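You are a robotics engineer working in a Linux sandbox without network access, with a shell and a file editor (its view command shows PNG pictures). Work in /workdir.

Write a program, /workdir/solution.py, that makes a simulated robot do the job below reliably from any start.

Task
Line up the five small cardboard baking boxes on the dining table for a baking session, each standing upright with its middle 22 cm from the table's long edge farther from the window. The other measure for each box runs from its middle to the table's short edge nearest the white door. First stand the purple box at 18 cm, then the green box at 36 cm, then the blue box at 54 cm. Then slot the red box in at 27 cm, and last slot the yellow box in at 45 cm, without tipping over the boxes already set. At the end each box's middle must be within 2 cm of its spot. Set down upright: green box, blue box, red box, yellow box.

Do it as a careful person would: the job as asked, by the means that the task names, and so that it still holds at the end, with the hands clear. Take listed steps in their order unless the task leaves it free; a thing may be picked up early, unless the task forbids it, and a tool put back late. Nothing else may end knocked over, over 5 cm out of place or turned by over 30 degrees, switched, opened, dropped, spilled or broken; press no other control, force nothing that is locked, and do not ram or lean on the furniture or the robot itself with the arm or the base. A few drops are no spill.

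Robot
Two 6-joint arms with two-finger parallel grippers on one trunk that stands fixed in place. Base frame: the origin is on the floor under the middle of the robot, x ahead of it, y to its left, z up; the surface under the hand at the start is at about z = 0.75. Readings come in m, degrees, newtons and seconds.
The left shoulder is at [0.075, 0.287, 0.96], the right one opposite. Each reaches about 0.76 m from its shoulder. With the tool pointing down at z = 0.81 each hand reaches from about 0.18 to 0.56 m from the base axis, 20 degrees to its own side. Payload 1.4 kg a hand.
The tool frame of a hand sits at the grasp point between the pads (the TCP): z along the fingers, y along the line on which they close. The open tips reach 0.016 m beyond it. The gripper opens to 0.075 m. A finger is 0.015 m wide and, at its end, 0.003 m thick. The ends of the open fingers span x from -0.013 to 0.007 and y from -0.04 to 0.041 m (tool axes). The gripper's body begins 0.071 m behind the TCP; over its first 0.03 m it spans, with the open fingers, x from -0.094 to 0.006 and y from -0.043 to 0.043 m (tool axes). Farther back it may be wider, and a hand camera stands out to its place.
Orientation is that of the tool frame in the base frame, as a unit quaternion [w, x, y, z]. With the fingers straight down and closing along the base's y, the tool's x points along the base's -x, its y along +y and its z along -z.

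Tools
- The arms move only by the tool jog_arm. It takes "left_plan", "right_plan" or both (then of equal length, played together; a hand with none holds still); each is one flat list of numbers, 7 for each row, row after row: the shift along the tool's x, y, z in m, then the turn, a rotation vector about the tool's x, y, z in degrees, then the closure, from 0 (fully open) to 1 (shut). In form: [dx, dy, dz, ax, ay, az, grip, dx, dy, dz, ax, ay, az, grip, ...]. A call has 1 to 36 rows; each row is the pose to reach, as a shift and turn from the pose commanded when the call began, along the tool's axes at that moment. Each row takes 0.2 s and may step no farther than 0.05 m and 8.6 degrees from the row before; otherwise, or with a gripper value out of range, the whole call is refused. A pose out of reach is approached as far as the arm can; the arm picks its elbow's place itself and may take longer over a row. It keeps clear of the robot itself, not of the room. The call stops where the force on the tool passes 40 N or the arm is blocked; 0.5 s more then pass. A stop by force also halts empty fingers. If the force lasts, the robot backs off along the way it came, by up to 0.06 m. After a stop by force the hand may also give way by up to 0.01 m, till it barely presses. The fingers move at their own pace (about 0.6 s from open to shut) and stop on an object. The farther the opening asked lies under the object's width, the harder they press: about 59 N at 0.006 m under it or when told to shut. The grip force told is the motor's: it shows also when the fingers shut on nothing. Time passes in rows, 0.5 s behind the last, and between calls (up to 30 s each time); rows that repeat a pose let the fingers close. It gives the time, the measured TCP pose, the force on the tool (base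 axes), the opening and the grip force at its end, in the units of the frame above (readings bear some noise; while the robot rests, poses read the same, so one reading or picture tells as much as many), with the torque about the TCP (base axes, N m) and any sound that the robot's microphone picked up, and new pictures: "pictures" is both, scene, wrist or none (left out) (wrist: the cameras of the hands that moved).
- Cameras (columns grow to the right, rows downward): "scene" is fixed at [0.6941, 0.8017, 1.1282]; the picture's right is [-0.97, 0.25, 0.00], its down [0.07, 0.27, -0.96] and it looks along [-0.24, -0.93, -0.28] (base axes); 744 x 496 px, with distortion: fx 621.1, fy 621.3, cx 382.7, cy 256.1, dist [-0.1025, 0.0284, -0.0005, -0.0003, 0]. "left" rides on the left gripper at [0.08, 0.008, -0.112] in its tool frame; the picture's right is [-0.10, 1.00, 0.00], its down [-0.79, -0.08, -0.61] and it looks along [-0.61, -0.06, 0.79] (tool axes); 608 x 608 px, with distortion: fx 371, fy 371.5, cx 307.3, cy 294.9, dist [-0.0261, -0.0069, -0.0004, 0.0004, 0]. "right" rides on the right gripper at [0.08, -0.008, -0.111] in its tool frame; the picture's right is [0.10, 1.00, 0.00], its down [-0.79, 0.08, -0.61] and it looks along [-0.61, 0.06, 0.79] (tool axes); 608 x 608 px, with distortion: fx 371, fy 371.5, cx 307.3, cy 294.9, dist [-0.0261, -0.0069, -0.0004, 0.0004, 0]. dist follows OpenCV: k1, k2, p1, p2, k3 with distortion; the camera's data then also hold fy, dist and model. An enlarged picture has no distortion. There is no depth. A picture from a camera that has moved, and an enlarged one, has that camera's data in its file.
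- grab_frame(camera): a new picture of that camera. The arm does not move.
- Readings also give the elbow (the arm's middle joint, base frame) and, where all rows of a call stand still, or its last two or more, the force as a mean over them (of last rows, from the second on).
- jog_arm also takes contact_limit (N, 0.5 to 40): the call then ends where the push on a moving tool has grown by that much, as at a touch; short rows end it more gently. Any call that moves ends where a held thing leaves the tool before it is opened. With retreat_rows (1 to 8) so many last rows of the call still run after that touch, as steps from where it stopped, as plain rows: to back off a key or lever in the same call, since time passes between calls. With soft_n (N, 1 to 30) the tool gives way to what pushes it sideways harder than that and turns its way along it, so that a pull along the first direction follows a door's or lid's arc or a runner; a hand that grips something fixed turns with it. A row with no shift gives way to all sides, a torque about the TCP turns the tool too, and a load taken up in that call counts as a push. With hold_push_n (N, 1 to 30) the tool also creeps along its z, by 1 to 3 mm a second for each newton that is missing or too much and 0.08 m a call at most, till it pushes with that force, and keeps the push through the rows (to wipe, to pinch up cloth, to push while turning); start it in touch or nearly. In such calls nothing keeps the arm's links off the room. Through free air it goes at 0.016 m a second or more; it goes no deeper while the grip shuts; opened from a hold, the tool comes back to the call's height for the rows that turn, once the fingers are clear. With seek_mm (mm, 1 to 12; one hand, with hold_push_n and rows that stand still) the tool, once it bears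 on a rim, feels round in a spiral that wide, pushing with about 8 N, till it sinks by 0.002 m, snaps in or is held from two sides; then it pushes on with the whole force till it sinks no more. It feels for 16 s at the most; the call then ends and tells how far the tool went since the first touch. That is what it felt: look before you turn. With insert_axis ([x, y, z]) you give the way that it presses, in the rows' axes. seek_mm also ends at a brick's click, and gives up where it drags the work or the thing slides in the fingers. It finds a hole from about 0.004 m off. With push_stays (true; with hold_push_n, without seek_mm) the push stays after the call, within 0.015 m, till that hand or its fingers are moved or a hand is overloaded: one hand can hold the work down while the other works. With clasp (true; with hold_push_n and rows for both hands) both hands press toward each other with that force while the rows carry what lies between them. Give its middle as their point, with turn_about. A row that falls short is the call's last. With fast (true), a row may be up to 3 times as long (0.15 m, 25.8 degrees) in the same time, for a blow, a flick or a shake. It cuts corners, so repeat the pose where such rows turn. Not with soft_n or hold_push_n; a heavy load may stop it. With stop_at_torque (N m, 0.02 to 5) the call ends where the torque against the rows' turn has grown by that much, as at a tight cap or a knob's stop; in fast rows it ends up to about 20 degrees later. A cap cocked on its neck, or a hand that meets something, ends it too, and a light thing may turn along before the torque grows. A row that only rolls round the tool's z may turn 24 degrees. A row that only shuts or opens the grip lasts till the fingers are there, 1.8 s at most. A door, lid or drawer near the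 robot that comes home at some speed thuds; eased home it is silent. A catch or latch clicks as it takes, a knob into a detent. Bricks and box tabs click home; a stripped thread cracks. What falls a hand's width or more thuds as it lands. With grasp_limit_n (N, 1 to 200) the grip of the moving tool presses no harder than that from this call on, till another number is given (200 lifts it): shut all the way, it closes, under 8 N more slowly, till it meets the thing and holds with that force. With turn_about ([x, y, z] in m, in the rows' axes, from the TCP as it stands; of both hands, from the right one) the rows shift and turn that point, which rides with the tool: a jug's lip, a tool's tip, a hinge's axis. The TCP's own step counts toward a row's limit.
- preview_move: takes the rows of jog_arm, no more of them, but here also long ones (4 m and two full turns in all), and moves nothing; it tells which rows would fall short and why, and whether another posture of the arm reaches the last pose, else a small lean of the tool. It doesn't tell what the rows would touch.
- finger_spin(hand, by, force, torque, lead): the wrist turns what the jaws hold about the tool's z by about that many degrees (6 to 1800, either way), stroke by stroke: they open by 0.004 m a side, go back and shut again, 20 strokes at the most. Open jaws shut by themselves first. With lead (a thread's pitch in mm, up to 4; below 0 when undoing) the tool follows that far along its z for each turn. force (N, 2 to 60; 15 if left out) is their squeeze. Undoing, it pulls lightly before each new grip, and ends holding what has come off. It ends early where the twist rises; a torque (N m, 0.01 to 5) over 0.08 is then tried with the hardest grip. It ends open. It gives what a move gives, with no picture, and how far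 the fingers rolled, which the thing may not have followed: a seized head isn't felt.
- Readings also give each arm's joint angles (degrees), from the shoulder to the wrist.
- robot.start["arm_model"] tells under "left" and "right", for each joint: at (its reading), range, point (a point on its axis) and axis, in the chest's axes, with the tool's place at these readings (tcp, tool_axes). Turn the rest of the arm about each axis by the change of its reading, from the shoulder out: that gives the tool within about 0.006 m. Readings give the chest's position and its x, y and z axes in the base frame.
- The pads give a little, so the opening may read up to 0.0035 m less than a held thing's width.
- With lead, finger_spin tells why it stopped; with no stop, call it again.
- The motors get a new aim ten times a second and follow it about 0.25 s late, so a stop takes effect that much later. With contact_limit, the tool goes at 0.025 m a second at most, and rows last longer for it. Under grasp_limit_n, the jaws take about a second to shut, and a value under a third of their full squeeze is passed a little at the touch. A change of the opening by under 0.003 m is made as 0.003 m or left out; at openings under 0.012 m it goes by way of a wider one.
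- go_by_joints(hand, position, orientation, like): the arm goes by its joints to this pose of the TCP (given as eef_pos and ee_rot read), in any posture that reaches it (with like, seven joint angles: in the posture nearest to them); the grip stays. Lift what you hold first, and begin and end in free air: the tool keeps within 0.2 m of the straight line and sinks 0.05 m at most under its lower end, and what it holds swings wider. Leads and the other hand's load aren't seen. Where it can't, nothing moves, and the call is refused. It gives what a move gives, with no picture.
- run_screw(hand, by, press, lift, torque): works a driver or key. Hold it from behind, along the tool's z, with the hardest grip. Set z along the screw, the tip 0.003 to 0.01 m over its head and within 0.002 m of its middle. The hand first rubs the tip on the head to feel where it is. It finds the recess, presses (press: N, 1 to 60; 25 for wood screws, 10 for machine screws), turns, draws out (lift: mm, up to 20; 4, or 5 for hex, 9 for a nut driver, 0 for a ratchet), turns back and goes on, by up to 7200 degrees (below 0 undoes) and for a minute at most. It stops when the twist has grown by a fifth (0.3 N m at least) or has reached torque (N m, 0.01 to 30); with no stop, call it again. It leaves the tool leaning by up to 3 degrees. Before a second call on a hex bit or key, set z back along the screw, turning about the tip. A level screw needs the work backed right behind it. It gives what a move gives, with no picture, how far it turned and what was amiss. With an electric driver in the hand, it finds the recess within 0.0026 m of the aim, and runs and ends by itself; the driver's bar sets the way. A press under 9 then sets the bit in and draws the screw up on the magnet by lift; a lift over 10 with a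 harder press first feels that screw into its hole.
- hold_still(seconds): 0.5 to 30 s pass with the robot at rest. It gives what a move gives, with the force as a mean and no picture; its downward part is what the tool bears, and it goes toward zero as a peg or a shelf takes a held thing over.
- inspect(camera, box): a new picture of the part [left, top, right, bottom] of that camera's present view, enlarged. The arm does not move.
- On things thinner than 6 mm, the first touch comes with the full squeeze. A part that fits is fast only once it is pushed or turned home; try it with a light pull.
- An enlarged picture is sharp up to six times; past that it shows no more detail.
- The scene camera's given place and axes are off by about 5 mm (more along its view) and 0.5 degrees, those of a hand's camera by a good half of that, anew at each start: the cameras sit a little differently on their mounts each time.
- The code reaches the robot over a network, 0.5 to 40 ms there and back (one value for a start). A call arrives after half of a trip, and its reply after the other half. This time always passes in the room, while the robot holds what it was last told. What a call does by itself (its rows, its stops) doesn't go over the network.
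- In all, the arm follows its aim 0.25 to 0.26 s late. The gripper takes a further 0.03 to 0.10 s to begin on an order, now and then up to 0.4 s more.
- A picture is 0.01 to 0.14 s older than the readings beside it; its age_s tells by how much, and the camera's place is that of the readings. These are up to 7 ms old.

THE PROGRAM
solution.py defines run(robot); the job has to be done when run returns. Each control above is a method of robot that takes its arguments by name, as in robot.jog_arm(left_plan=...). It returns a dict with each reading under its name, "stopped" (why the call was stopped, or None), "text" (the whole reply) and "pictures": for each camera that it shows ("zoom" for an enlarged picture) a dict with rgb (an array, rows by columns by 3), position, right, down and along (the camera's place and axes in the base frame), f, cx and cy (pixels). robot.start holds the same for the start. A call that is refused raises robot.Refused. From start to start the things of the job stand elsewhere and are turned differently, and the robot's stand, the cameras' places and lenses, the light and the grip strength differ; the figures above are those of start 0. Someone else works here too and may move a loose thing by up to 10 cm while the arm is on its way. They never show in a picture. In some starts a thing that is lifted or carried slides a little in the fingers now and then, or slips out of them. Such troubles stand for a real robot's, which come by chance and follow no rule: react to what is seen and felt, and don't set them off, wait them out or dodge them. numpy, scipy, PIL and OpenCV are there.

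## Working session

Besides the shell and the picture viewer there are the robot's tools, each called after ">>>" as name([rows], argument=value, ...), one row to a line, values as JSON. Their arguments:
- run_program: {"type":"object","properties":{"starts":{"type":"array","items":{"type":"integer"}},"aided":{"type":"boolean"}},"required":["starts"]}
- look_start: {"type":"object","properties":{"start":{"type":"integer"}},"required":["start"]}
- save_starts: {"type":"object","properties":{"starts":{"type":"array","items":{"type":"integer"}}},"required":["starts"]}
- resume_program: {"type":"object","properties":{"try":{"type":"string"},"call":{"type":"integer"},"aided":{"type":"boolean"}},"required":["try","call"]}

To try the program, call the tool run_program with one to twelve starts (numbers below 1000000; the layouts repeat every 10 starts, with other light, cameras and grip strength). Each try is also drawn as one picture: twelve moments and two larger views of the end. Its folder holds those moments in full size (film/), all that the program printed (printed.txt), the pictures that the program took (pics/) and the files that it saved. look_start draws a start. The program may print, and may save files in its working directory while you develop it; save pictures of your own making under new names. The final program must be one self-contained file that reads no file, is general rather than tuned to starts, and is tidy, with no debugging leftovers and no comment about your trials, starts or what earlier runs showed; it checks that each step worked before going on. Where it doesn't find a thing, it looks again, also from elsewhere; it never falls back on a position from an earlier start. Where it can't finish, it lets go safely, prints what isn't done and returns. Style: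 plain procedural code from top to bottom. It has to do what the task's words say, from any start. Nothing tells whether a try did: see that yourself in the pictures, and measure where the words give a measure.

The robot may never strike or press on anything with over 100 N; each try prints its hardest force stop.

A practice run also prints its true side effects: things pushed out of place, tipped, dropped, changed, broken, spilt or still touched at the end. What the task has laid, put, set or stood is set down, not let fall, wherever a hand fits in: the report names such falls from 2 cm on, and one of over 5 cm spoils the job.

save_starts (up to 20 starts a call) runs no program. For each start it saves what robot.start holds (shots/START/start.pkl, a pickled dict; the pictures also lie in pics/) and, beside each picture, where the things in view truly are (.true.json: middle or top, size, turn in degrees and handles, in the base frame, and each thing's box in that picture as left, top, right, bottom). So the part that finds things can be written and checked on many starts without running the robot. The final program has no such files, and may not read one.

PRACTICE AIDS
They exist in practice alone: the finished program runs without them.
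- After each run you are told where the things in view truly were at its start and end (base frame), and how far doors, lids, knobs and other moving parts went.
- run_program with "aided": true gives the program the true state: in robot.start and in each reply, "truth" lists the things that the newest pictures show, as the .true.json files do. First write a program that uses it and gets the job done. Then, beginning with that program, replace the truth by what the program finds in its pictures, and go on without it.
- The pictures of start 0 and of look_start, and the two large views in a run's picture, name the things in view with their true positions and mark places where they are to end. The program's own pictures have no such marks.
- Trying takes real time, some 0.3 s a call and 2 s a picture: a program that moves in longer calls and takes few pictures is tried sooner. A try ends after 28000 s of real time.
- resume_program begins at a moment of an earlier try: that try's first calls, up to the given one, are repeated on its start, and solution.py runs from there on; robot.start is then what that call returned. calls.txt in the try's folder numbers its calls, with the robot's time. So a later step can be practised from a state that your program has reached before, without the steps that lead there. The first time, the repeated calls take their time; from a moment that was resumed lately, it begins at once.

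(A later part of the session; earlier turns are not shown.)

```bash
cd /workdir; sed -n 420,820p solution.py
```

```text
        marks = max(fits, key=merit)
        if convincing(marks, 0.9) or marks["tried"] < 5 or len(fits) >= 3 and agreement(marks) < 0.35 * marks["tried"]:
            break
    return marks if convincing(marks) and marks["colour"] > 400 else None


def best_lock(view, name, guesses, spread, blockers):
    found = []
    for guess in guesses:
        marks = lock_on(view, name, guess, spread, blockers)
        if marks and beyond_doubt(marks) and convincing(marks, 0.88):
            return marks
        found += [marks] if marks else []
    return max(found, key=merit, default=None)


def table_marks(view, table, blockers, reach):
    """Marks on the table's near long edge and left short edge, taken only where the camera is over the top."""
    eye = unapply(table["pose"], view["pose"][:3, 3])
    edges = []
    if eye[0] > 0.015:
        edges.append(np.array([[0, -0.03, 0], [0, -0.66, 0]]))
    if eye[1] < -0.015:
        edges.append(np.array([[0.03, 0, 0], [0.66, 0, 0]]))
    pieces = cut(edges or [np.zeros((2, 3))], 0.035) + [ROUNDING, -ROUNDING, -ROUNDING]
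    return find_edges(view, table, pieces, blockers if edges else [pose(view["pose"][:3, 3])], reach, 6.0)


def table_line(view, outward, start, span, blockers):
    """Walks outward over the table top, along many rays, to the first strong change of colour on each.

    Returns the straight line through most of these places as (votes, point, outward direction).
    """
    starts = start + np.linspace(-span, span, 80)[:, None] * np.cross([0, 0, 1], outward)
    points = starts + np.arange(0, 0.4, 0.002)[:, None, None] * outward
    pixels = project(view, points)
    seen = (sample(view["free"], pixels) > 0.99) & ~hidden(view, points, blockers, 0.012)
    seen &= unapply(view["pose"], points)[..., 2] > 0.05
    colour = sample(view["lab"], pixels)
    wood = np.median(view["lab"][:len(view["lab"]) * 3 // 7:4, ::4], axis=(0, 1))
    on_wood = seen & (np.linalg.norm(colour - wood, axis=2) < 22)
    change = np.linalg.norm(colour[:-4] - colour[4:], axis=2) * (on_wood[:-4] & seen[4:])
    peaks = (change[1:-1] > 12) & (change[1:-1] >= np.maximum(change[:-2], change[2:]))
    rays = np.flatnonzero(peaks.any(0))
    rim = points[peaks.argmax(0)[rays] + 3, rays]
    best = (0, start, outward)
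    for angle in np.arange(-20, 20.1, 0.5) * DEG if len(rim) else []:
        way = turn([0, 0, angle]) @ outward
        close = np.exp(-0.5 * ((rim @ way - (rim @ way)[:, None]) / 0.002) ** 2)
        votes = close.sum(1)
        if votes.max() > best[0]:
            best = (votes.max(), close[votes.argmax()] @ rim / votes.max(), way)
    return best


# ---------------------------------------------------------------- keeping track of the table and the boxes

# The robot stands at the long edge farther from the window; the short edge by the white door is on its left.
ORDER = ["purple", "green", "blue", "red", "yellow"]
FROM_SHORT_EDGE = {"purple": 0.18, "green": 0.36, "blue": 0.54, "red": 0.27, "yellow": 0.45}
FROM_LONG_EDGE = 0.22
FREE = trust([0.2, 0.2, 0.0003], [0.05, 0.05, 60])          # rests on the table, anywhere
FIXED = trust(0.0001, 0.01)
SETTLED = trust([0.0015, 0.0015, 0.0003], [0.05, 0.05, 0.7])
LOOSE_SPREAD = np.r_[0.012, 0.010, 0.008, np.array([2.5, 2.5, 6]) * DEG]
TIGHT_SPREAD = np.r_[0.007, 0.007, 0.007, np.array([1, 1, 2.5]) * DEG]
HELD_SPREAD = np.r_[0.008, 0.004, 0.012, np.array([2, 7, 2]) * DEG]


def new_world(reply):
    return {
        "reply": reply,         # the newest readings
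        "table": None,          # the pose of the table's near left corner
        "boxes": {},            # name -> pose, for the boxes that rest on the table
        "unseen": set(ORDER),   # the boxes that the last look round did not show
        "held": None,           # the job of the box in a hand, with the box's pose in the tool frame as "grip"
        "grasps": [],           # (hand, tool pose) of the grasps tried so far
        "offset": {},           # hand -> the step from the pose that it reads to where it is seen to be
        "command": {},          # hand -> the pose last commanded, which the soft arm trails
        "closure": {hand: 0.0 for hand in SIDE},
    }


def hand_pose(world, hand):
    return nudged(read_tool(world["reply"], hand), world["offset"].get(hand, np.zeros(6)))


def as_read(world, hand, frame):
    """What the hand reads when it truly is at frame."""
    return nudged(frame, -world["offset"].get(hand, np.zeros(6)))


def held_pose(world):
    return hand_pose(world, world["held"]["hand"]) @ world["held"]["grip"]


def placed_view(world, hand):
    """The hand's newest picture, with the camera where the readings and the hand's known offset put it."""
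    view = make_view(world["reply"], hand)
    add_evidence(view)
    view["pose"] = view["prior"] = hand_pose(world, hand) @ view["mount"]
    view["trust"] = trust(0.005, 0.8) if hand in world["offset"] else trust(0.006, 2.5)
    return view


def note_offset(world, view):
    world["offset"][view["hand"]] = difference(view["pose"] @ np.linalg.inv(view["mount"]), view["tool"])


def on_table(frame):
    """The nearest pose in which the box rests flat on the table."""
    axis = np.abs(frame[2, :3]).argmax()
    up = frame[:3, axis] * np.sign(frame[2, axis])
    return pose([frame[0, 3], frame[1, 3], TABLE_Z + HALF[axis]], turn(np.cross(up, [0, 0, 1])) @ frame[:3, :3])


def others(frames, name):
    return [frame for key, frame in frames.items() if key != name]


def refit(views, bodies, table, seen_in, extra_blockers=()):
    """Measures the edges anew and adjusts cameras, boxes and table together. Returns the marks by view and name."""
    items = views + list(bodies.values()) + ([table] if table else [])
    for reach, tolerance in ((4, 1.5), (3, 1), (2.5, 0.8)):
        frames = {name: body["pose"] for name, body in bodies.items()}
        marks = {(i, name): box_marks(views[i], bodies[name], others(frames, name) + list(extra_blockers), reach)
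                 for i, name in seen_in}
        if table:
            blockers = list(frames.values()) + list(extra_blockers)
            for i, view in enumerate(views):
                marks[i, "table"] = table_marks(view, table, blockers, 1.5 * reach)
        adjust(list(marks.values()), items, tolerance, 4)
    return marks


def align(view, frames):
    """Moves a view to where the boxes' edges fit its picture best. Returns whether they fit well there."""
    fits = []
    turns = turn(np.random.default_rng(0).normal(0, 2.2 * DEG, (70, 3)))
    for start in [view["pose"]] + [view["prior"] @ pose([0, 0, 0], each) for each in turns]:
        candidate = dict(view, pose=start)
        for reach in (8, 5, 3, 3):
            marks = [box_marks(candidate, {"pose": frames[name]}, others(frames, name), reach) for name in frames]
            adjust(marks, [candidate], 0.55 * reach - 0.65, 2)
        fits.append((sum(map(agreement, marks)) / (sum(each["tried"] for each in marks) + 4), candidate["pose"]))
        if fits[-1][0] > 0.84:
            break
    share, view["pose"] = max(fits, key=lambda fit: fit[0])
    return share > 0.72


def find_corner(views, blockers):
    """The pose of the table's near left corner. Shadows and the platform make lines too, but only inside the rims."""
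    rims = []
    for outward, start, span in (([-1.0, 0, 0], [0.42, 0.0, TABLE_Z], 0.3), ([0, 1.0, 0], [0.45, 0.15, TABLE_Z], 0.22)):
        lines = []
        for view in views:
            votes, point, way = table_line(view, np.array(outward), np.array(start), span, blockers)
            if votes >= 14 and (point - view["pose"][:3, 3]) @ way > 0.015:
                lines.append((votes + 1000 * (point - start) @ way, point[:2], way[:2]))
        if not lines:
            return None
        rims.append(max(lines, key=lambda line: line[0]))
    (_, on_long, out_long), (_, on_short, out_short) = rims
    if abs(out_long @ out_short) > 0.07:
        return None
    corner = np.linalg.solve([out_long, out_short], [out_long @ on_long, out_short @ on_short])
    inward = np.array([out_short[1], -out_short[0]]) - out_long
    return pose([*corner, TABLE_Z], turn([0, 0, np.arctan2(inward[1], inward[0])]))


def map_boxes(views):
    """Finds the boxes by colour in each view and fits them to all views together. Returns them by name."""
    bodies, locks = {}, []
    for name in ORDER:
        found = [best_lock(view, name, sweep(view, name), LOOSE_SPREAD, []) for view in views]
        found = [marks for marks in found if marks]
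        groups = [[marks for marks in found if alike(marks["body"]["pose"], first["body"]["pose"], 0.06, 12)]
                  for first in found]
        if groups:
            group = max(groups, key=lambda group: sum(2 * agreement(marks) - marks["tried"] for marks in group))
            frame = on_table(max(group, key=merit)["body"]["pose"])
            bodies[name] = {"pose": frame, "prior": frame, "trust": FREE}
            locks += [dict(marks, body=bodies[name]) for marks in group]
    reconcile(locks, views + list(bodies.values()))
    return bodies


def map_scene(world, views):
    """Builds the map from several views. Returns how many of them bear out the less well seen rim of the table."""
    for view in views:
        view["pose"] = view["prior"]
    bodies = map_boxes(views)
    if not bodies:
        return 0
    for _ in range(2):
        frames = {name: body["pose"] for name, body in bodies.items()}
        aligned = [view for view in views if align(view, frames)]
        marks = refit(aligned, bodies, None, list(itertools.product(range(len(aligned)), bodies)))
    seen_in = [key for key in marks if convincing(marks[key])]
    blockers = [body["pose"] for body in bodies.values()]
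    corner = find_corner(aligned, blockers)
    if corner is None:
        return 0
    table = {"pose": corner, "prior": corner, "trust": FREE}
    for reach in (12, 8):
        adjust([table_marks(view, table, blockers, reach) for view in aligned], [table], reach / 2, 6)
    marks = refit(aligned, bodies, table, seen_in)
    world.update(table=table["pose"], boxes={name: bodies[name]["pose"] for _, name in seen_in})
    world["unseen"] = set(ORDER) - set(world["boxes"])
    for view in reversed(aligned):
        note_offset(world, view)
    fitting = [marks[i, "table"]["point"][np.abs(misfit(marks[i, "table"])) < 1.5] for i in range(len(aligned))]
    return min(sum((np.abs(points[:, axis]) < 0.01).sum() >= 4 for points in fitting) for axis in range(2))


def alike(a, b, metres, degrees):
    step = difference(a, b)
    return np.linalg.norm(step[:3]) < metres and np.linalg.norm(step[3:]) < degrees * DEG


def measure_grip(world, view):
    """Finds how the held box sits in the fingers, where it may have slid or swung. Returns whether it is seen there."""
    held = world["held"]
    tool = hand_pose(world, held["hand"])
    guess = tool @ held["grip"]
    whole = dict(view, free=view["free_of_body"])
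    blockers = list(world["boxes"].values())
    maps = unblocked(whole, held["name"], [])
    fits = []
    for (swing, aside), slide in itertools.product(((0, 0), (0, -0.004), (0, 0.004), (-9, 0), (9, 0)),
                                                   (0, 0.005, 0.01, 0.015, 0.02, 0.026, -0.005)):
        swung = tool @ pose([0, aside, 0], turn([0, swing * DEG, 0])) @ held["grip"]
        fits.append(fit_edges(whole, maps, raised(swung, -slide), guess, HELD_SPREAD, blockers, 14))
    marks = max(fits, key=merit)
    if convincing(marks):
        held["grip"] = np.linalg.inv(tool) @ marks["body"]["pose"]
    return convincing(marks)


def recognise(world, view, name, blockers, anywhere):
    """The marks of a box in a view, where it is known to stand or, if the picture leaves no doubt, at a new place."""
    known = world["boxes"].get(name)
    marks = None if known is None else lock_on(view, name, known, TIGHT_SPREAD, blockers)
    if anywhere and not marks:
        marks = best_lock(view, name, sweep(view, name), LOOSE_SPREAD, blockers)
    if marks and known is not None and alike(marks["body"]["pose"], known, 0.03, 8):
        return dict(marks, body={"pose": known, "prior": known, "trust": SETTLED}, sure=beyond_doubt(marks))
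    if marks and anywhere and beyond_doubt(marks):
        frame = on_table(marks["body"]["pose"])
        return dict(marks, body={"pose": frame, "prior": frame, "trust": FREE}, sure=True)
    return None


def observe(world, hand):
    """Updates the boxes and the hand's offset from the hand's newest picture. Returns the boxes that it showed."""
    view = placed_view(world, hand)
    held, known = world["held"], world["boxes"]
    shown = {held["name"]} if held and measure_grip(world, view) else set()
    locks = {}
    for anywhere in (False, True):
        carried = [held_pose(world)] if held else []
        for name in ORDER:
            if name not in locks and not (held and name == held["name"]):
                locks[name] = recognise(world, view, name, others(known, name) + carried, anywhere)
        locks = {name: marks for name, marks in locks.items() if marks}
        reconcile(list(locks.values()), [view] + [marks["body"] for marks in locks.values()])
        note_offset(world, view)
    bodies = {}
    for name, marks in locks.items():
        body = marks["body"]
        if alike(body["pose"], body["prior"], 0.004, 2) and convincing(marks):
            bodies[name] = body
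        elif marks["sure"]:
            bodies[name], body["trust"] = body, FREE
    reconcile([locks[name] for name in bodies], [view] + list(bodies.values()))
    table = {"pose": world["table"], "prior": world["table"], "trust": FIXED}
    unseen = [frame for name, frame in known.items() if name not in bodies]
    marks = refit([view], bodies, table if len(bodies) >= 2 else None, [(0, name) for name in bodies], unseen + carried)
    for name, body in bodies.items():
        if convincing(marks[0, name], 0.6):
            known[name] = body["pose"]
            shown.add(name)
    note_offset(world, view)
    return shown


# ---------------------------------------------------------------- planning grasps and routes

GRASPS = [(0.026, 0.0, 0.0), (0.021, 0.012, 0.5), (0.016, 0.024, 1.5)]   # under the top, off the middle, cost
HOVER = 0.10                            # where the straight approach begins
LIFTS = np.array([0.0, 0.025, 0.04, 0.06, 0.16])   # a box travels low, and over the others only if it must
LIFT_COST = np.array([1.0, 1.0, 2.0, 8.0, 25.0])
WORK_AREA = np.array([[0.07, -0.75], [0.52, -0.06]])   # the stretch round the row, from the table's corner
GRID = 0.01
REGRASP_COST, AWKWARD, RULED_OUT = 3.0, 8.0, 20.0   # costs, in metres of free travel
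BOX_MARGIN = 0.015                      # room for the soft joints' straying, round the carried box
ELBOW_ROOM = 0.035                      # a box that is put aside keeps this far from the others' places
CAMERA = np.array([0.087, 0.0, -0.121])  # the middle of a hand camera's housing, in the tool frame
RIM = [(x, y) for x in np.linspace(-1, 1, 7) for y in (-1, 1)] + [(-1, 0), (1, 0)]
BOX_POINTS = np.r_[np.array([(x, y, -1) for x, y in RIM]) * HALF, CORNERS[1::2]]


def yaw_of(frame):
    return np.arctan2(frame[1, 0], frame[0, 0])


def spot(world, name):
    return world["table"] @ pose([FROM_LONG_EDGE, -FROM_SHORT_EDGE[name], HALF[2]])


def miss(world, name):
    """How far the box stands from its spot."""
    if name not in world["boxes"]:
        return np.inf
    return np.linalg.norm(world["boxes"][name][:3, 3] - spot(world, name)[:3, 3])


def spare_reach(hand, positions, rotation):
    """From the arm's geometry: above 0 where it reaches these tool poses, and 1 or more where it does so with ease."""
    upper_arm, forearm, wrist_link = 0.264, 0.2523, 0.0738
    positions = positions - [0.06, 0.3 * SIDE[hand], 0.96]
    wrist, camera = positions + rotation @ [-0.044, 0, -0.1667], positions + rotation @ CAMERA
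    radius = np.linalg.norm(wrist[..., :2], axis=-1)
    outward = wrist[..., :2] / radius[..., None]
    lean = np.arctan2(outward @ rotation[:2, 2], -rotation[2, 2])
    ahead, above = radius - 0.02 - wrist_link * np.sin(lean), wrist[..., 2] + wrist_link * np.cos(lean)
    stretch = np.hypot(ahead, above)
    bend = np.arccos(np.clip((stretch ** 2 - upper_arm ** 2 - forearm ** 2) / (2 * upper_arm * forearm), -1, 1))
    shoulder = np.arctan2(ahead, above) - np.arctan2(forearm * np.sin(bend), upper_arm + forearm * np.cos(bend))
    wrist_bend = 166.2 - (lean + shoulder + bend) / DEG
    radial = np.concatenate([outward * np.cos(lean)[..., None], np.sin(lean)[..., None]], axis=-1)
    roll = np.arctan2(radial @ rotation[:, 1], -radial @ rotation[:, 0]) / DEG
    return np.minimum.reduce([(0.506 - stretch) / 0.03, (stretch - 0.17) / 0.05, (86 - np.abs(wrist_bend)) / 6,
                              (114 - np.abs(roll)) / 10, (np.linalg.norm(camera[..., :2], axis=-1) - 0.09) / 0.02])


def within_easy_reach(centres):
    """Whether boxes there can be taken with the fingers so steep that the hand stays above all other boxes."""
    grasps = centres + [0, 0, HALF[2] - GRASPS[0][0]]
    return np.maximum(*(spare_reach(hand, grasps, tool_axes(0, 25 * DEG)) for hand in SIDE)) > 0.7


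def lane(box):
    """The room that a hand needs at a box, as poses of boxes: its place and, if it is far, the stretch before it."""
    nearer = -np.sign(box[0, 0]) * box[:3, 0]
    distances = [0] if within_easy_reach(box[:3, 3]) else [0, 0.08, 0.16]
    return [pose(box[:3, 3] + distance * nearer, box[:3, :3]) for distance in distances]


def hand_balls(opening):
    """The fingers' outer sides, the gripper's body and the camera, as balls (x, y, z, radius) in the tool frame."""
    balls = [(*CAMERA + [0, y, 0], 0.026) for y in (-0.008, 0.008)] + [(*CAMERA - [0.032, 0, 0], 0.018)]
    balls += [(x, y, -0.071, 0) for x in (-0.094, 0.007) for y in (-0.065, 0, 0.065)]
    for z in np.linspace(0.016, -0.064, 9):
        outer = opening / 2 + min(0.003 + 0.32 * (0.016 - z), 0.025)
        balls += [(x, y, z, 0) for x in (-0.01 - 0.9 * (0.016 - z), 0.007) for y in (-outer, outer)]
    return np.array(balls)


def clearance(points, radii, boxes):
    """The smallest gap between a set of balls (last but one axis) and the boxes or the robot's platform."""
    gap = np.full(points.shape[:-2], np.inf)
    for frame, half in [(frame, HALF) for frame in boxes] + [(pose(PLATFORM), PLATFORM_HALF)]:
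        beyond = np.abs(unapply(frame, points)) - half
        distance = np.sqrt((np.maximum(beyond, 0) ** 2).sum(-1)) + np.minimum(beyond.max(-1), 0)
        gap = np.minimum(gap, (distance - radii).min(-1))
    return gap


def strain(gap, spare):
    """The cost per metre of moving with this gap to other things and this much reach to spare."""
    cost = 1 + 4 * np.exp(np.minimum((0.013 - gap) / 0.005, 20)) + 3 * np.maximum(1 - spare, 0) ** 2
    return np.where((gap > -0.004) & (spare > 0), cost, np.inf)


def backed_off(tool, distance):
    """The tool drawn back from a grasp, halfway between straight up and along its fingers."""
    way = np.array([0, 0, 1]) - tool[:3, 2]
    return pose(tool[:3, 3] + distance * way / np.linalg.norm(way), tool[:3, :3])


def approach(tool):
    return [backed_off(tool, distance) for distance in np.linspace(0, HOVER, 11)]


def best_opening(tool, boxes):
    """(cost, opening) for the straight way to or from a grasp: wide where there is room, less beside a neighbour."""
    options = []
    for opening in (0.075, 0.068, 0.062, 0.057, 0.053):
        balls = hand_balls(opening)
        gaps = clearance(np.array([apply(frame, balls[:, :3]) for frame in approach(tool)]), balls[:, 3], boxes)
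        options.append((HOVER * strain(gaps, 1).mean() + 0.3 * ((0.075 - opening) / 0.015) ** 2, opening))
    return min(options)


def plan_route(world, job, now):
    """The cheapest way for the box of a job from its pose now to where it is set down, as (cost, poses of the box).

    With the aim "spot" that is its spot, or else a place nearer to it for a new grasp. With "aside" it is a place
    within easy reach, clear of all spots and out of the other boxes' way, and with "down" the nearest free place.
```

```bash
cd /workdir; sed -n 820,1211p solution.py
```

```text
    within easy reach, clear of all spots and out of the other boxes' way, and with "down" the nearest free place.
    """
    name, hand, grip = job["name"], job["hand"], job["grip"]
    goal, boxes = spot(world, name), others(world["boxes"], name)
    low = np.minimum(world["table"][:2, 3] + WORK_AREA[0] - now[:2, 3], -0.02)
    high = np.maximum(world["table"][:2, 3] + WORK_AREA[1] - now[:2, 3], 0.02)
    xs, ys = (now[i, 3] + GRID * np.arange(np.ceil(low[i] / GRID), high[i] / GRID) for i in range(2))
    yaws = np.linspace(yaw_of(goal), yaw_of(now), 1 + int(abs(yaw_of(goal) - yaw_of(now)) / (8 * DEG) + 0.6))
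    nodes = np.stack(np.meshgrid(xs, ys, STANDING_Z + LIFTS, yaws, indexing="ij"), axis=-1)

    balls = hand_balls(2 * HALF[1])
    shape = np.r_[unapply(grip, balls[:, :3]), BOX_POINTS]
    radii = np.r_[balls[:, 3], np.full(len(BOX_POINTS), BOX_MARGIN)]
    gaps, spare = np.full(nodes.shape[:-1], -1.0), np.zeros(nodes.shape[:-1])
    for i, yaw in enumerate(yaws):
        centres, upright = nodes[:, :, :, i, :3], pose([0, 0, 0], turn([0, 0, yaw]))
        tool = as_read(world, hand, upright @ np.linalg.inv(grip))
        spare[..., i] = spare_reach(hand, centres + tool[:3, 3], tool[:3, :3])
        reached = spare[..., i] > 0
        gaps[reached, i] = clearance(np.float32(centres[reached][:, None] + apply(upright, shape)), radii, boxes)
    first = (np.abs(xs - now[0, 3]).argmin(), np.abs(ys - now[1, 3]).argmin(),
             np.abs(STANDING_Z + LIFTS - now[2, 3]).argmin(), len(yaws) - 1)
    # Where a box starts or ends close to another, that much closeness has to be put up with.
    for end, gap in ((now, max(gaps[first], -0.02)), (goal, clearance(apply(goal, BOX_POINTS), BOX_MARGIN, boxes))):
        nearness = np.maximum(1 - np.linalg.norm(nodes[..., :2] - end[:2, 3], axis=-1) / 0.05, 0)
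        gaps += np.clip(0.008 - gap, 0, 0.025) * nearness
    cost = strain(gaps, spare) * LIFT_COST[:, None]
    cost[first] = min(cost[first], 50)

    index = np.arange(cost.size).reshape(cost.shape)
    links = [(index[:-1, :, 1:], index[1:, :, 1:]), (index[:, :-1, 1:], index[:, 1:, 1:]),
             (index[:-1, :-1, 1:], index[1:, 1:, 1:]), (index[:-1, 1:, 1:], index[1:, :-1, 1:]),
             (index[:, :, :-1], index[:, :, 1:]), (index[:, :, 1:, :-1], index[:, :, 1:, 1:])]
    a, b = (np.concatenate([link[end].ravel() for link in links]) for end in range(2))
    flat = nodes.reshape(-1, 4)
    weight = np.linalg.norm((flat[a] - flat[b]) * [1, 1, 1, 0.1], axis=1) * (cost.flat[a] + cost.flat[b]) / 2
    usable = np.isfinite(weight)
    graph = coo_matrix((weight[usable], (a[usable], b[usable])), shape=(cost.size, cost.size))
    total, previous = dijkstra(graph.tocsr(), directed=False, indices=index[first], return_predecessors=True)

    to_goal = np.linalg.norm(nodes[:, :, 0, :, :2] - goal[:2, 3], axis=-1) + 0.1 * np.abs(yaws - yaws[0])
    at_goal = np.unravel_index(to_goal.argmin(), to_goal.shape)
    ending = 0.1 * cost[:, :, 0]
    if job["aim"] == "spot":
        at_first = np.linalg.norm(job["start"][:2, 3] - goal[:2, 3]) + 0.1 * abs(yaw_of(job["start"]))
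        ending += REGRASP_COST + 10 * to_goal + RULED_OUT * (to_goal > at_first - 0.04)
        ending[at_goal] = 0
    elif job["aim"] == "aside":
        kept_free = [spot(world, key) for key in ORDER] + sum(map(lane, boxes), [])
        in_the_way = clearance(nodes[:, :, 0, :, None, :3] + BOX_POINTS, ELBOW_ROOM, kept_free) < 0
        ending += 2 * to_goal + RULED_OUT * (in_the_way | ~within_easy_reach(nodes[:, :, 0, :, :3]))
    ending += total.reshape(cost.shape)[:, :, 0]
    last = np.unravel_index(ending.argmin(), ending.shape)
    if not np.isfinite(ending[last]):
        return np.inf, [on_table(now)]
    chain = [index[:, :, 0][last]]
    while previous[chain[-1]] >= 0:
        chain.append(previous[chain[-1]])
    route = [pose(node[:3], turn([0, 0, node[3]])) for node in flat[chain[::-1]]]
    return ending[last], route[:-1] + [goal if last == at_goal and job["aim"] == "spot" else route[-1]]


def plan_grasp(world, name, aim, most_cost=RULED_OUT):
    """The job (hand, grip, opening and so on) with which the box is taken and carried most easily, or None."""
    box, boxes = world["boxes"][name], others(world["boxes"], name)
    options = []
    for hand, pitch, end_for_end, (depth, nearer, cost) in itertools.product(SIDE, range(0, 76, 5), (0, np.pi), GRASPS):
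        start = box @ pose([0, 0, 0], turn([0, 0, end_for_end]))
        tool = pose([-nearer, 0, HALF[2] - depth], tool_axes(0, pitch * DEG))
        read = np.array([as_read(world, hand, frame) for frame in approach(start @ tool)])
        cost += HOVER * strain(1, spare_reach(hand, read[:, :3, 3], read[0, :3, :3])).mean()
        if abs(yaw_of(start)) < 120 * DEG and np.isfinite(cost):
            tightness, opening = best_opening(start @ tool, boxes)
            job = {"name": name, "aim": aim, "hand": hand, "start": start, "grip": np.linalg.inv(tool),
                   "opening": opening}
            repeats = sum(other == hand and alike(frame, start @ tool, 0.015, 7) for other, frame in world["grasps"])
            options.append((cost + tightness + 0.5 * repeats + 0.5 * ((pitch - 20) / 30) ** 2, job))
    shortest = np.linalg.norm(box[:2, 3] - spot(world, name)[:2, 3]) if aim == "spot" else 0
    best, lowest = None, most_cost
    for cost, job in sorted(options, key=lambda option: option[0]):
        if cost + shortest < lowest:
            cost += plan_route(world, job, job["start"])[0]
            if cost < lowest:
                best, lowest = job, cost
    return best


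def standing_in(world, name, room, gap):
    """The boxes besides this one that come nearer than gap to the room (poses of boxes), those not yet set first."""
    found = [key for key, frame in world["boxes"].items()
             if key != name and clearance(apply(frame, BOX_POINTS + [0, 0, 0.01]), gap, room) < 0]
    return sorted(found, key=lambda key: -miss(world, key))


def plan_or_make_room(world, name, aim):
    """The job for this box or, if there is none, one that puts aside a box that is in the hand's way."""
    job = plan_grasp(world, name, aim)
    for other in standing_in(world, name, lane(world["boxes"][name]), ELBOW_ROOM):
        job = job or plan_grasp(world, other, "aside")
    return job


def will_be_shut_in(world, name):
    """Whether the box stands so far back that no good way is left to take it once the boxes before it are set."""
    if name not in world["boxes"] or within_easy_reach(world["boxes"][name][:3, 3]):
        return False
    row = {key: spot(world, key) for key in ORDER[:ORDER.index(name)]}
    cleared = standing_in(world, name, [spot(world, name), *row.values()], 0.012)
    boxes = {key: frame for key, frame in world["boxes"].items() if key not in cleared}
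    return plan_grasp(dict(world, boxes={**boxes, **row}), name, "spot", AWKWARD) is None


def next_job(world, name):
    """What to move next so that this box comes to its spot and the later ones stay within reach, or None."""
    for later in ORDER[ORDER.index(name) + 1:]:
        job = will_be_shut_in(world, later) and plan_or_make_room(world, later, "aside")
        if job:
            return job
    on_the_spot = standing_in(world, name, [spot(world, name)], 0.012)
    return plan_or_make_room(world, on_the_spot[0], "aside") if on_the_spot else plan_or_make_room(world, name, "spot")


# ---------------------------------------------------------------- moving

FULL_OPENING = 0.075
GRIP_FORCE = 14         # N: holds a box without crushing it
JUST_OVER = 0.06        # this far before a grasp, the fingertips are just clear of the box's top
NEAT = 0.010            # a box that misses its spot by more is set once again
GOOD_ENOUGH = 0.014     # a box that misses it by more does not count as set
MOST_TRIES = 10


def station(x, y, z, yaw, pitch):
    return pose([x, y, z], tool_axes(yaw * DEG, pitch * DEG))


PARKED = {hand: station(0.27, 0.42 * side, 1.05, -25 * side, 25) for hand, side in SIDE.items()}
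IN_FRONT = {hand: station(0.27, 0.2 * side, 1.08, -8 * side, 20) for hand, side in SIDE.items()}
ACROSS = [{"left": station(0.45, 0.21, 0.965, -98, 30), "right": station(0.33, -0.25, 1.05, 55, 16)},
          {"left": station(0.33, 0.25, 1.05, -55, 16), "right": station(0.45, -0.21, 0.965, 98, 30)}]
ELSEWHERE = [{hand: station(0.33, 0.15 * side, 1.14, 0, 35) for hand, side in SIDE.items()},
             {hand: station(0.42, 0.3 * side, 0.98, -92 * side, 25) for hand, side in SIDE.items()},
             {hand: station(0.33, 0.3 * side, 1.04, -45 * side, 16) for hand, side in SIDE.items()},
             {hand: station(0.30, 0.15 * side, 1.03, 35 * side, 16) for hand, side in SIDE.items()}]


def drive(robot, world, paths, pace=0.03, pictures="wrist"):
    """Moves each hand smoothly through its list of true poses, at about pace metres a row.

    Returns whether the move ran to its end.
    """
    tracks, plans = {}, {}
    for hand, frames in paths.items():
        read = read_tool(world["reply"], hand)
        command = world["command"].get(hand, read)
        aims = [nudged(as_read(world, hand, frame), difference(command, read)) for frame in frames]
        track = np.array([difference(np.linalg.inv(command) @ aim, np.eye(4)) for aim in [command] + aims])
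        steps = np.diff(track, axis=0)
        rows = np.maximum(np.linalg.norm(steps[:, :3], axis=1) / pace, np.linalg.norm(steps[:, 3:], axis=1) / (5 * DEG))
        tracks[hand] = track, np.r_[0, np.cumsum(rows + 1e-6)]
        world["command"][hand] = aims[-1]
    count = int(np.clip(np.ceil(max(rows[-1] for _, rows in tracks.values())), 2, 35))
    share = np.r_[np.arange(1, count + 1) / count, 1]
    share = share ** 2 * (3 - 2 * share)
    for hand, (track, rows) in tracks.items():
        plan = np.array([np.interp(share * rows[-1], rows, column) for column in track.T]).T
        plan = np.c_[plan[:, :3], plan[:, 3:] / DEG, np.full(len(plan), world["closure"][hand])]
        plans[hand + "_plan"] = plan.ravel().tolist()
    reply = world["reply"] = robot.jog_arm(**plans, pictures=pictures)
    finished = not reply["stopped"] and "out of reach" not in reply["text"]
    if not finished:
        world["command"].update({hand: read_tool(reply, hand) for hand in paths})
    return finished


def set_fingers(robot, world, hand, opening):
    world["closure"][hand] = 1 - opening / FULL_OPENING
    plan = [0, 0, 0, 0, 0, 0, world["closure"][hand]]
    world["reply"] = robot.jog_arm(**{hand + "_plan": plan}, grasp_limit_n=GRIP_FORCE)


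def grips_box(world, hand):
    return abs(world["reply"][hand + "_grip_width"] - 2 * HALF[1]) < 0.006


def withdraw(robot, world, hand):
    """Draws the open fingers up from a box; where the arm's reach ends, also back along the box."""
    target = backed_off(hand_pose(world, hand), HOVER)
    for _ in range(3):
        if drive(robot, world, {hand: [target]}, 0.015, "none"):
            return
        target = nudged(target, np.r_[0.04 * np.cross([0, 0, 1], target[:3, 1]), 0, 0, 0])


def look_from(robot, world, stations):
    world["closure"] = {hand: 0.0 for hand in SIDE}
    drive(robot, world, {hand: [frame] for hand, frame in stations.items()})


def look_over(robot, world):
    """Looks at the boxes from the front, and from elsewhere till all have been seen."""
    world["unseen"] = set(ORDER)
    for stations in [IN_FRONT] + ELSEWHERE + ACROSS:
        look_from(robot, world, stations)
        for hand in stations:
            world["unseen"] -= observe(world, hand)
        if not world["unseen"]:
            return


def survey(robot, world):
    """Maps the table and the boxes, from more places till two views bear out each rim and all boxes are found."""
    views = []
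    for stations in [IN_FRONT] + ACROSS + ELSEWHERE:
        look_from(robot, world, stations)
        views += [placed_view(world, hand) for hand in stations]
        if len(views) >= 6 and map_scene(world, views) >= 2 and not world["unseen"]:
            return


def before_grasp(world, job, distance):
    """The pose of the tool at this distance before the job's grasp."""
    return backed_off(world["boxes"][job["name"]] @ np.linalg.inv(job["grip"]), distance)


def aim_error(world, job, distance):
    """How far the hand is from that pose: along the box, across it and in height."""
    return np.abs((hand_pose(world, job["hand"]) - before_grasp(world, job, distance))[:3, 3] @ job["start"][:3, :3])


def unmoved(world, planned):
    return all(alike(world["boxes"][name], frame, 0.015, 6) for name, frame in planned.items())


def hover_over(robot, world, job, planned):
    """Brings the open fingers just over the box. Returns False if it isn't seen, or the boxes have been moved."""
    name, hand = job["name"], job["hand"]
    idle = "left" if hand == "right" else "right"
    world["closure"][hand] = 1 - job["opening"] / FULL_OPENING
    for distance in (HOVER, 1.4 * HOVER, 1.8 * HOVER):
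        drive(robot, world, {hand: [before_grasp(world, job, distance)], idle: [PARKED[idle]]})
        seen = name in observe(world, hand)
        if seen:
            break
    if not seen or not unmoved(world, planned):
        return False
    play = job["opening"] / 2 - HALF[1]
    for _ in range(4):
        drive(robot, world, {hand: [before_grasp(world, job, JUST_OVER)]}, 0.015)
        if name not in observe(world, hand) or not unmoved(world, planned):
            return False
        if np.all(aim_error(world, job, JUST_OVER) < [0.010, 0.3 * play + 0.001, 0.012]):
            break
    return aim_error(world, job, JUST_OVER)[1] < play


def reach_round(robot, world, job):
    """Lowers the open fingers round the box. Returns whether they are seen to be in place."""
    for _ in range(3):
        finished = drive(robot, world, {job["hand"]: [before_grasp(world, job, 0)]}, 0.01)
        observe(world, job["hand"])
        error = aim_error(world, job, 0)
        if not finished or np.all(error < [0.008, 0.008, 0.005]) or error.max() > 0.025:
            break
    return np.all(error < [0.014, 0.012, 0.010])


def pick_up(robot, world, job):
    """Steers the open fingers round the box by the hand's camera and shuts them. Returns whether they hold it."""
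    name, hand = job["name"], job["hand"]
    world["boxes"][name] = job["start"]
    world["grasps"].append((hand, before_grasp(world, job, 0)))
    planned = dict(world["boxes"])
    if hover_over(robot, world, job, planned) and reach_round(robot, world, job) and unmoved(world, planned):
        grip = np.linalg.inv(hand_pose(world, hand)) @ world["boxes"][name]
        set_fingers(robot, world, hand, 0)
        if grips_box(world, hand):
            world["held"] = dict(job, grip=grip, hindered=0)
            del world["boxes"][name]
            return True
        set_fingers(robot, world, hand, job["opening"])
    withdraw(robot, world, hand)
    return False


def move_held(robot, world, frames, pace):
    """Takes the held box through these poses and looks at it. Returns whether it is still in the fingers."""
    held = world["held"]
    if not drive(robot, world, {held["hand"]: [frame @ np.linalg.inv(held["grip"]) for frame in frames]}, pace):
        held["hindered"] += 1
    if not grips_box(world, held["hand"]):
        return False
    observe(world, held["hand"])
    return True


def set_down(robot, world, place):
    """Lowers the held box till it is seen to stand on the table, or sinks no further."""
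    for _ in range(4):
        before = held_pose(world)[2, 3]
        if not move_held(robot, world, [raised(place, -0.003)], 0.006):
            return
        if not place[2, 3] + 0.003 < held_pose(world)[2, 3] < before - 0.002:
            return


def carry(robot, world):
    """Carries the held box in short stages, planning anew after each, and stands it on the table.

    If the box has slid far down in the fingers or the arm is hindered, it is set down early for a new grasp.
    """
    held = world["held"]
    place = on_table(held_pose(world))
    for _ in range(3):
        if not move_held(robot, world, [raised(place, LIFTS[1] + 0.004)], 0.008):
            return
        if held_pose(world)[2, 3] > place[2, 3] + LIFTS[1] - 0.007:
            break
    for stages in range(24):
        route = plan_route(world, held, held_pose(world))[1]
        depth = HALF[2] - np.linalg.inv(held["grip"])[2, 3]
        if (depth < 0.006 and len(route) > 8) or held["hindered"] >= 2 or stages > 18:
            held["aim"] = "down"
            route = plan_route(world, held, held_pose(world))[1]
        place = route[-1]
        stage = [frame for frame in route[1:] if frame[2, 3] > place[2, 3] + 0.01][:10]
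        if len(route) <= 3 or not stage:
            break
        if not move_held(robot, world, stage, 0.011):
            return
    for _ in range(2):
        if np.linalg.norm(held_pose(world)[:2, 3] - place[:2, 3]) < 0.005:
            break
        if not move_held(robot, world, [raised(place, LIFTS[1])], 0.008):
            return
    set_down(robot, world, place)


def let_go(robot, world):
    """Opens the fingers and draws them back from the box."""
    name, hand = world["held"]["name"], world["held"]["hand"]
    opening = max(best_opening(hand_pose(world, hand), list(world["boxes"].values()))[1], 0.057)
    world["boxes"][name] = on_table(held_pose(world))
    world["held"] = None
    set_fingers(robot, world, hand, opening)
    withdraw(robot, world, hand)


# ---------------------------------------------------------------- the job

def line_up(robot, world):
    """Does the job. Returns None, or what kept it from finishing."""
    survey(robot, world)
    if world["table"] is None:
        return "the table's edges were not found"
    tries, allowed = dict.fromkeys(ORDER, 0), dict.fromkeys(ORDER, NEAT)
    while True:
        look_over(robot, world)
        waiting = [key for key in ORDER if miss(world, key) > allowed[key]]
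        if not waiting:
            return None
        name = waiting[0]
        allowed.update({key: GOOD_ENOUGH for key in ORDER[:ORDER.index(name) + 1] if miss(world, key) < GOOD_ENOUGH})
        tries[name] += 1
        if name in world["unseen"]:
            return f"the {name} box was not found standing on the table"
        if tries[name] > MOST_TRIES:
            return f"the {name} box did not come to its spot in {MOST_TRIES} tries"
        job = next_job(world, name)
        if job is None and miss(world, name) > GOOD_ENOUGH:
            return f"no safe way was found to take the {name} box to its spot"
        if job and pick_up(robot, world, job):
            carry(robot, world)
            let_go(robot, world)


def run(robot):
    world = new_world(robot.start)
    try:
        problem = line_up(robot, world)
    except robot.Refused as refusal:
        problem = f"a move was refused ({refusal})"
    if world["held"]:
        set_down(robot, world, on_table(held_pose(world)))
        let_go(robot, world)
    for stations in (IN_FRONT, PARKED):
        drive(robot, world, {hand: [frame] for hand, frame in stations.items()}, pictures="none")
    left = [name for name in ORDER if name in world["unseen"] or miss(world, name) > GOOD_ENOUGH]
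    if left:
        print(f"Not done: {problem or 'the last check failed'}. Not seen standing at their spots: {', '.join(left)}.")
    else:
        print("Done: all five boxes stand at their spots.")
```

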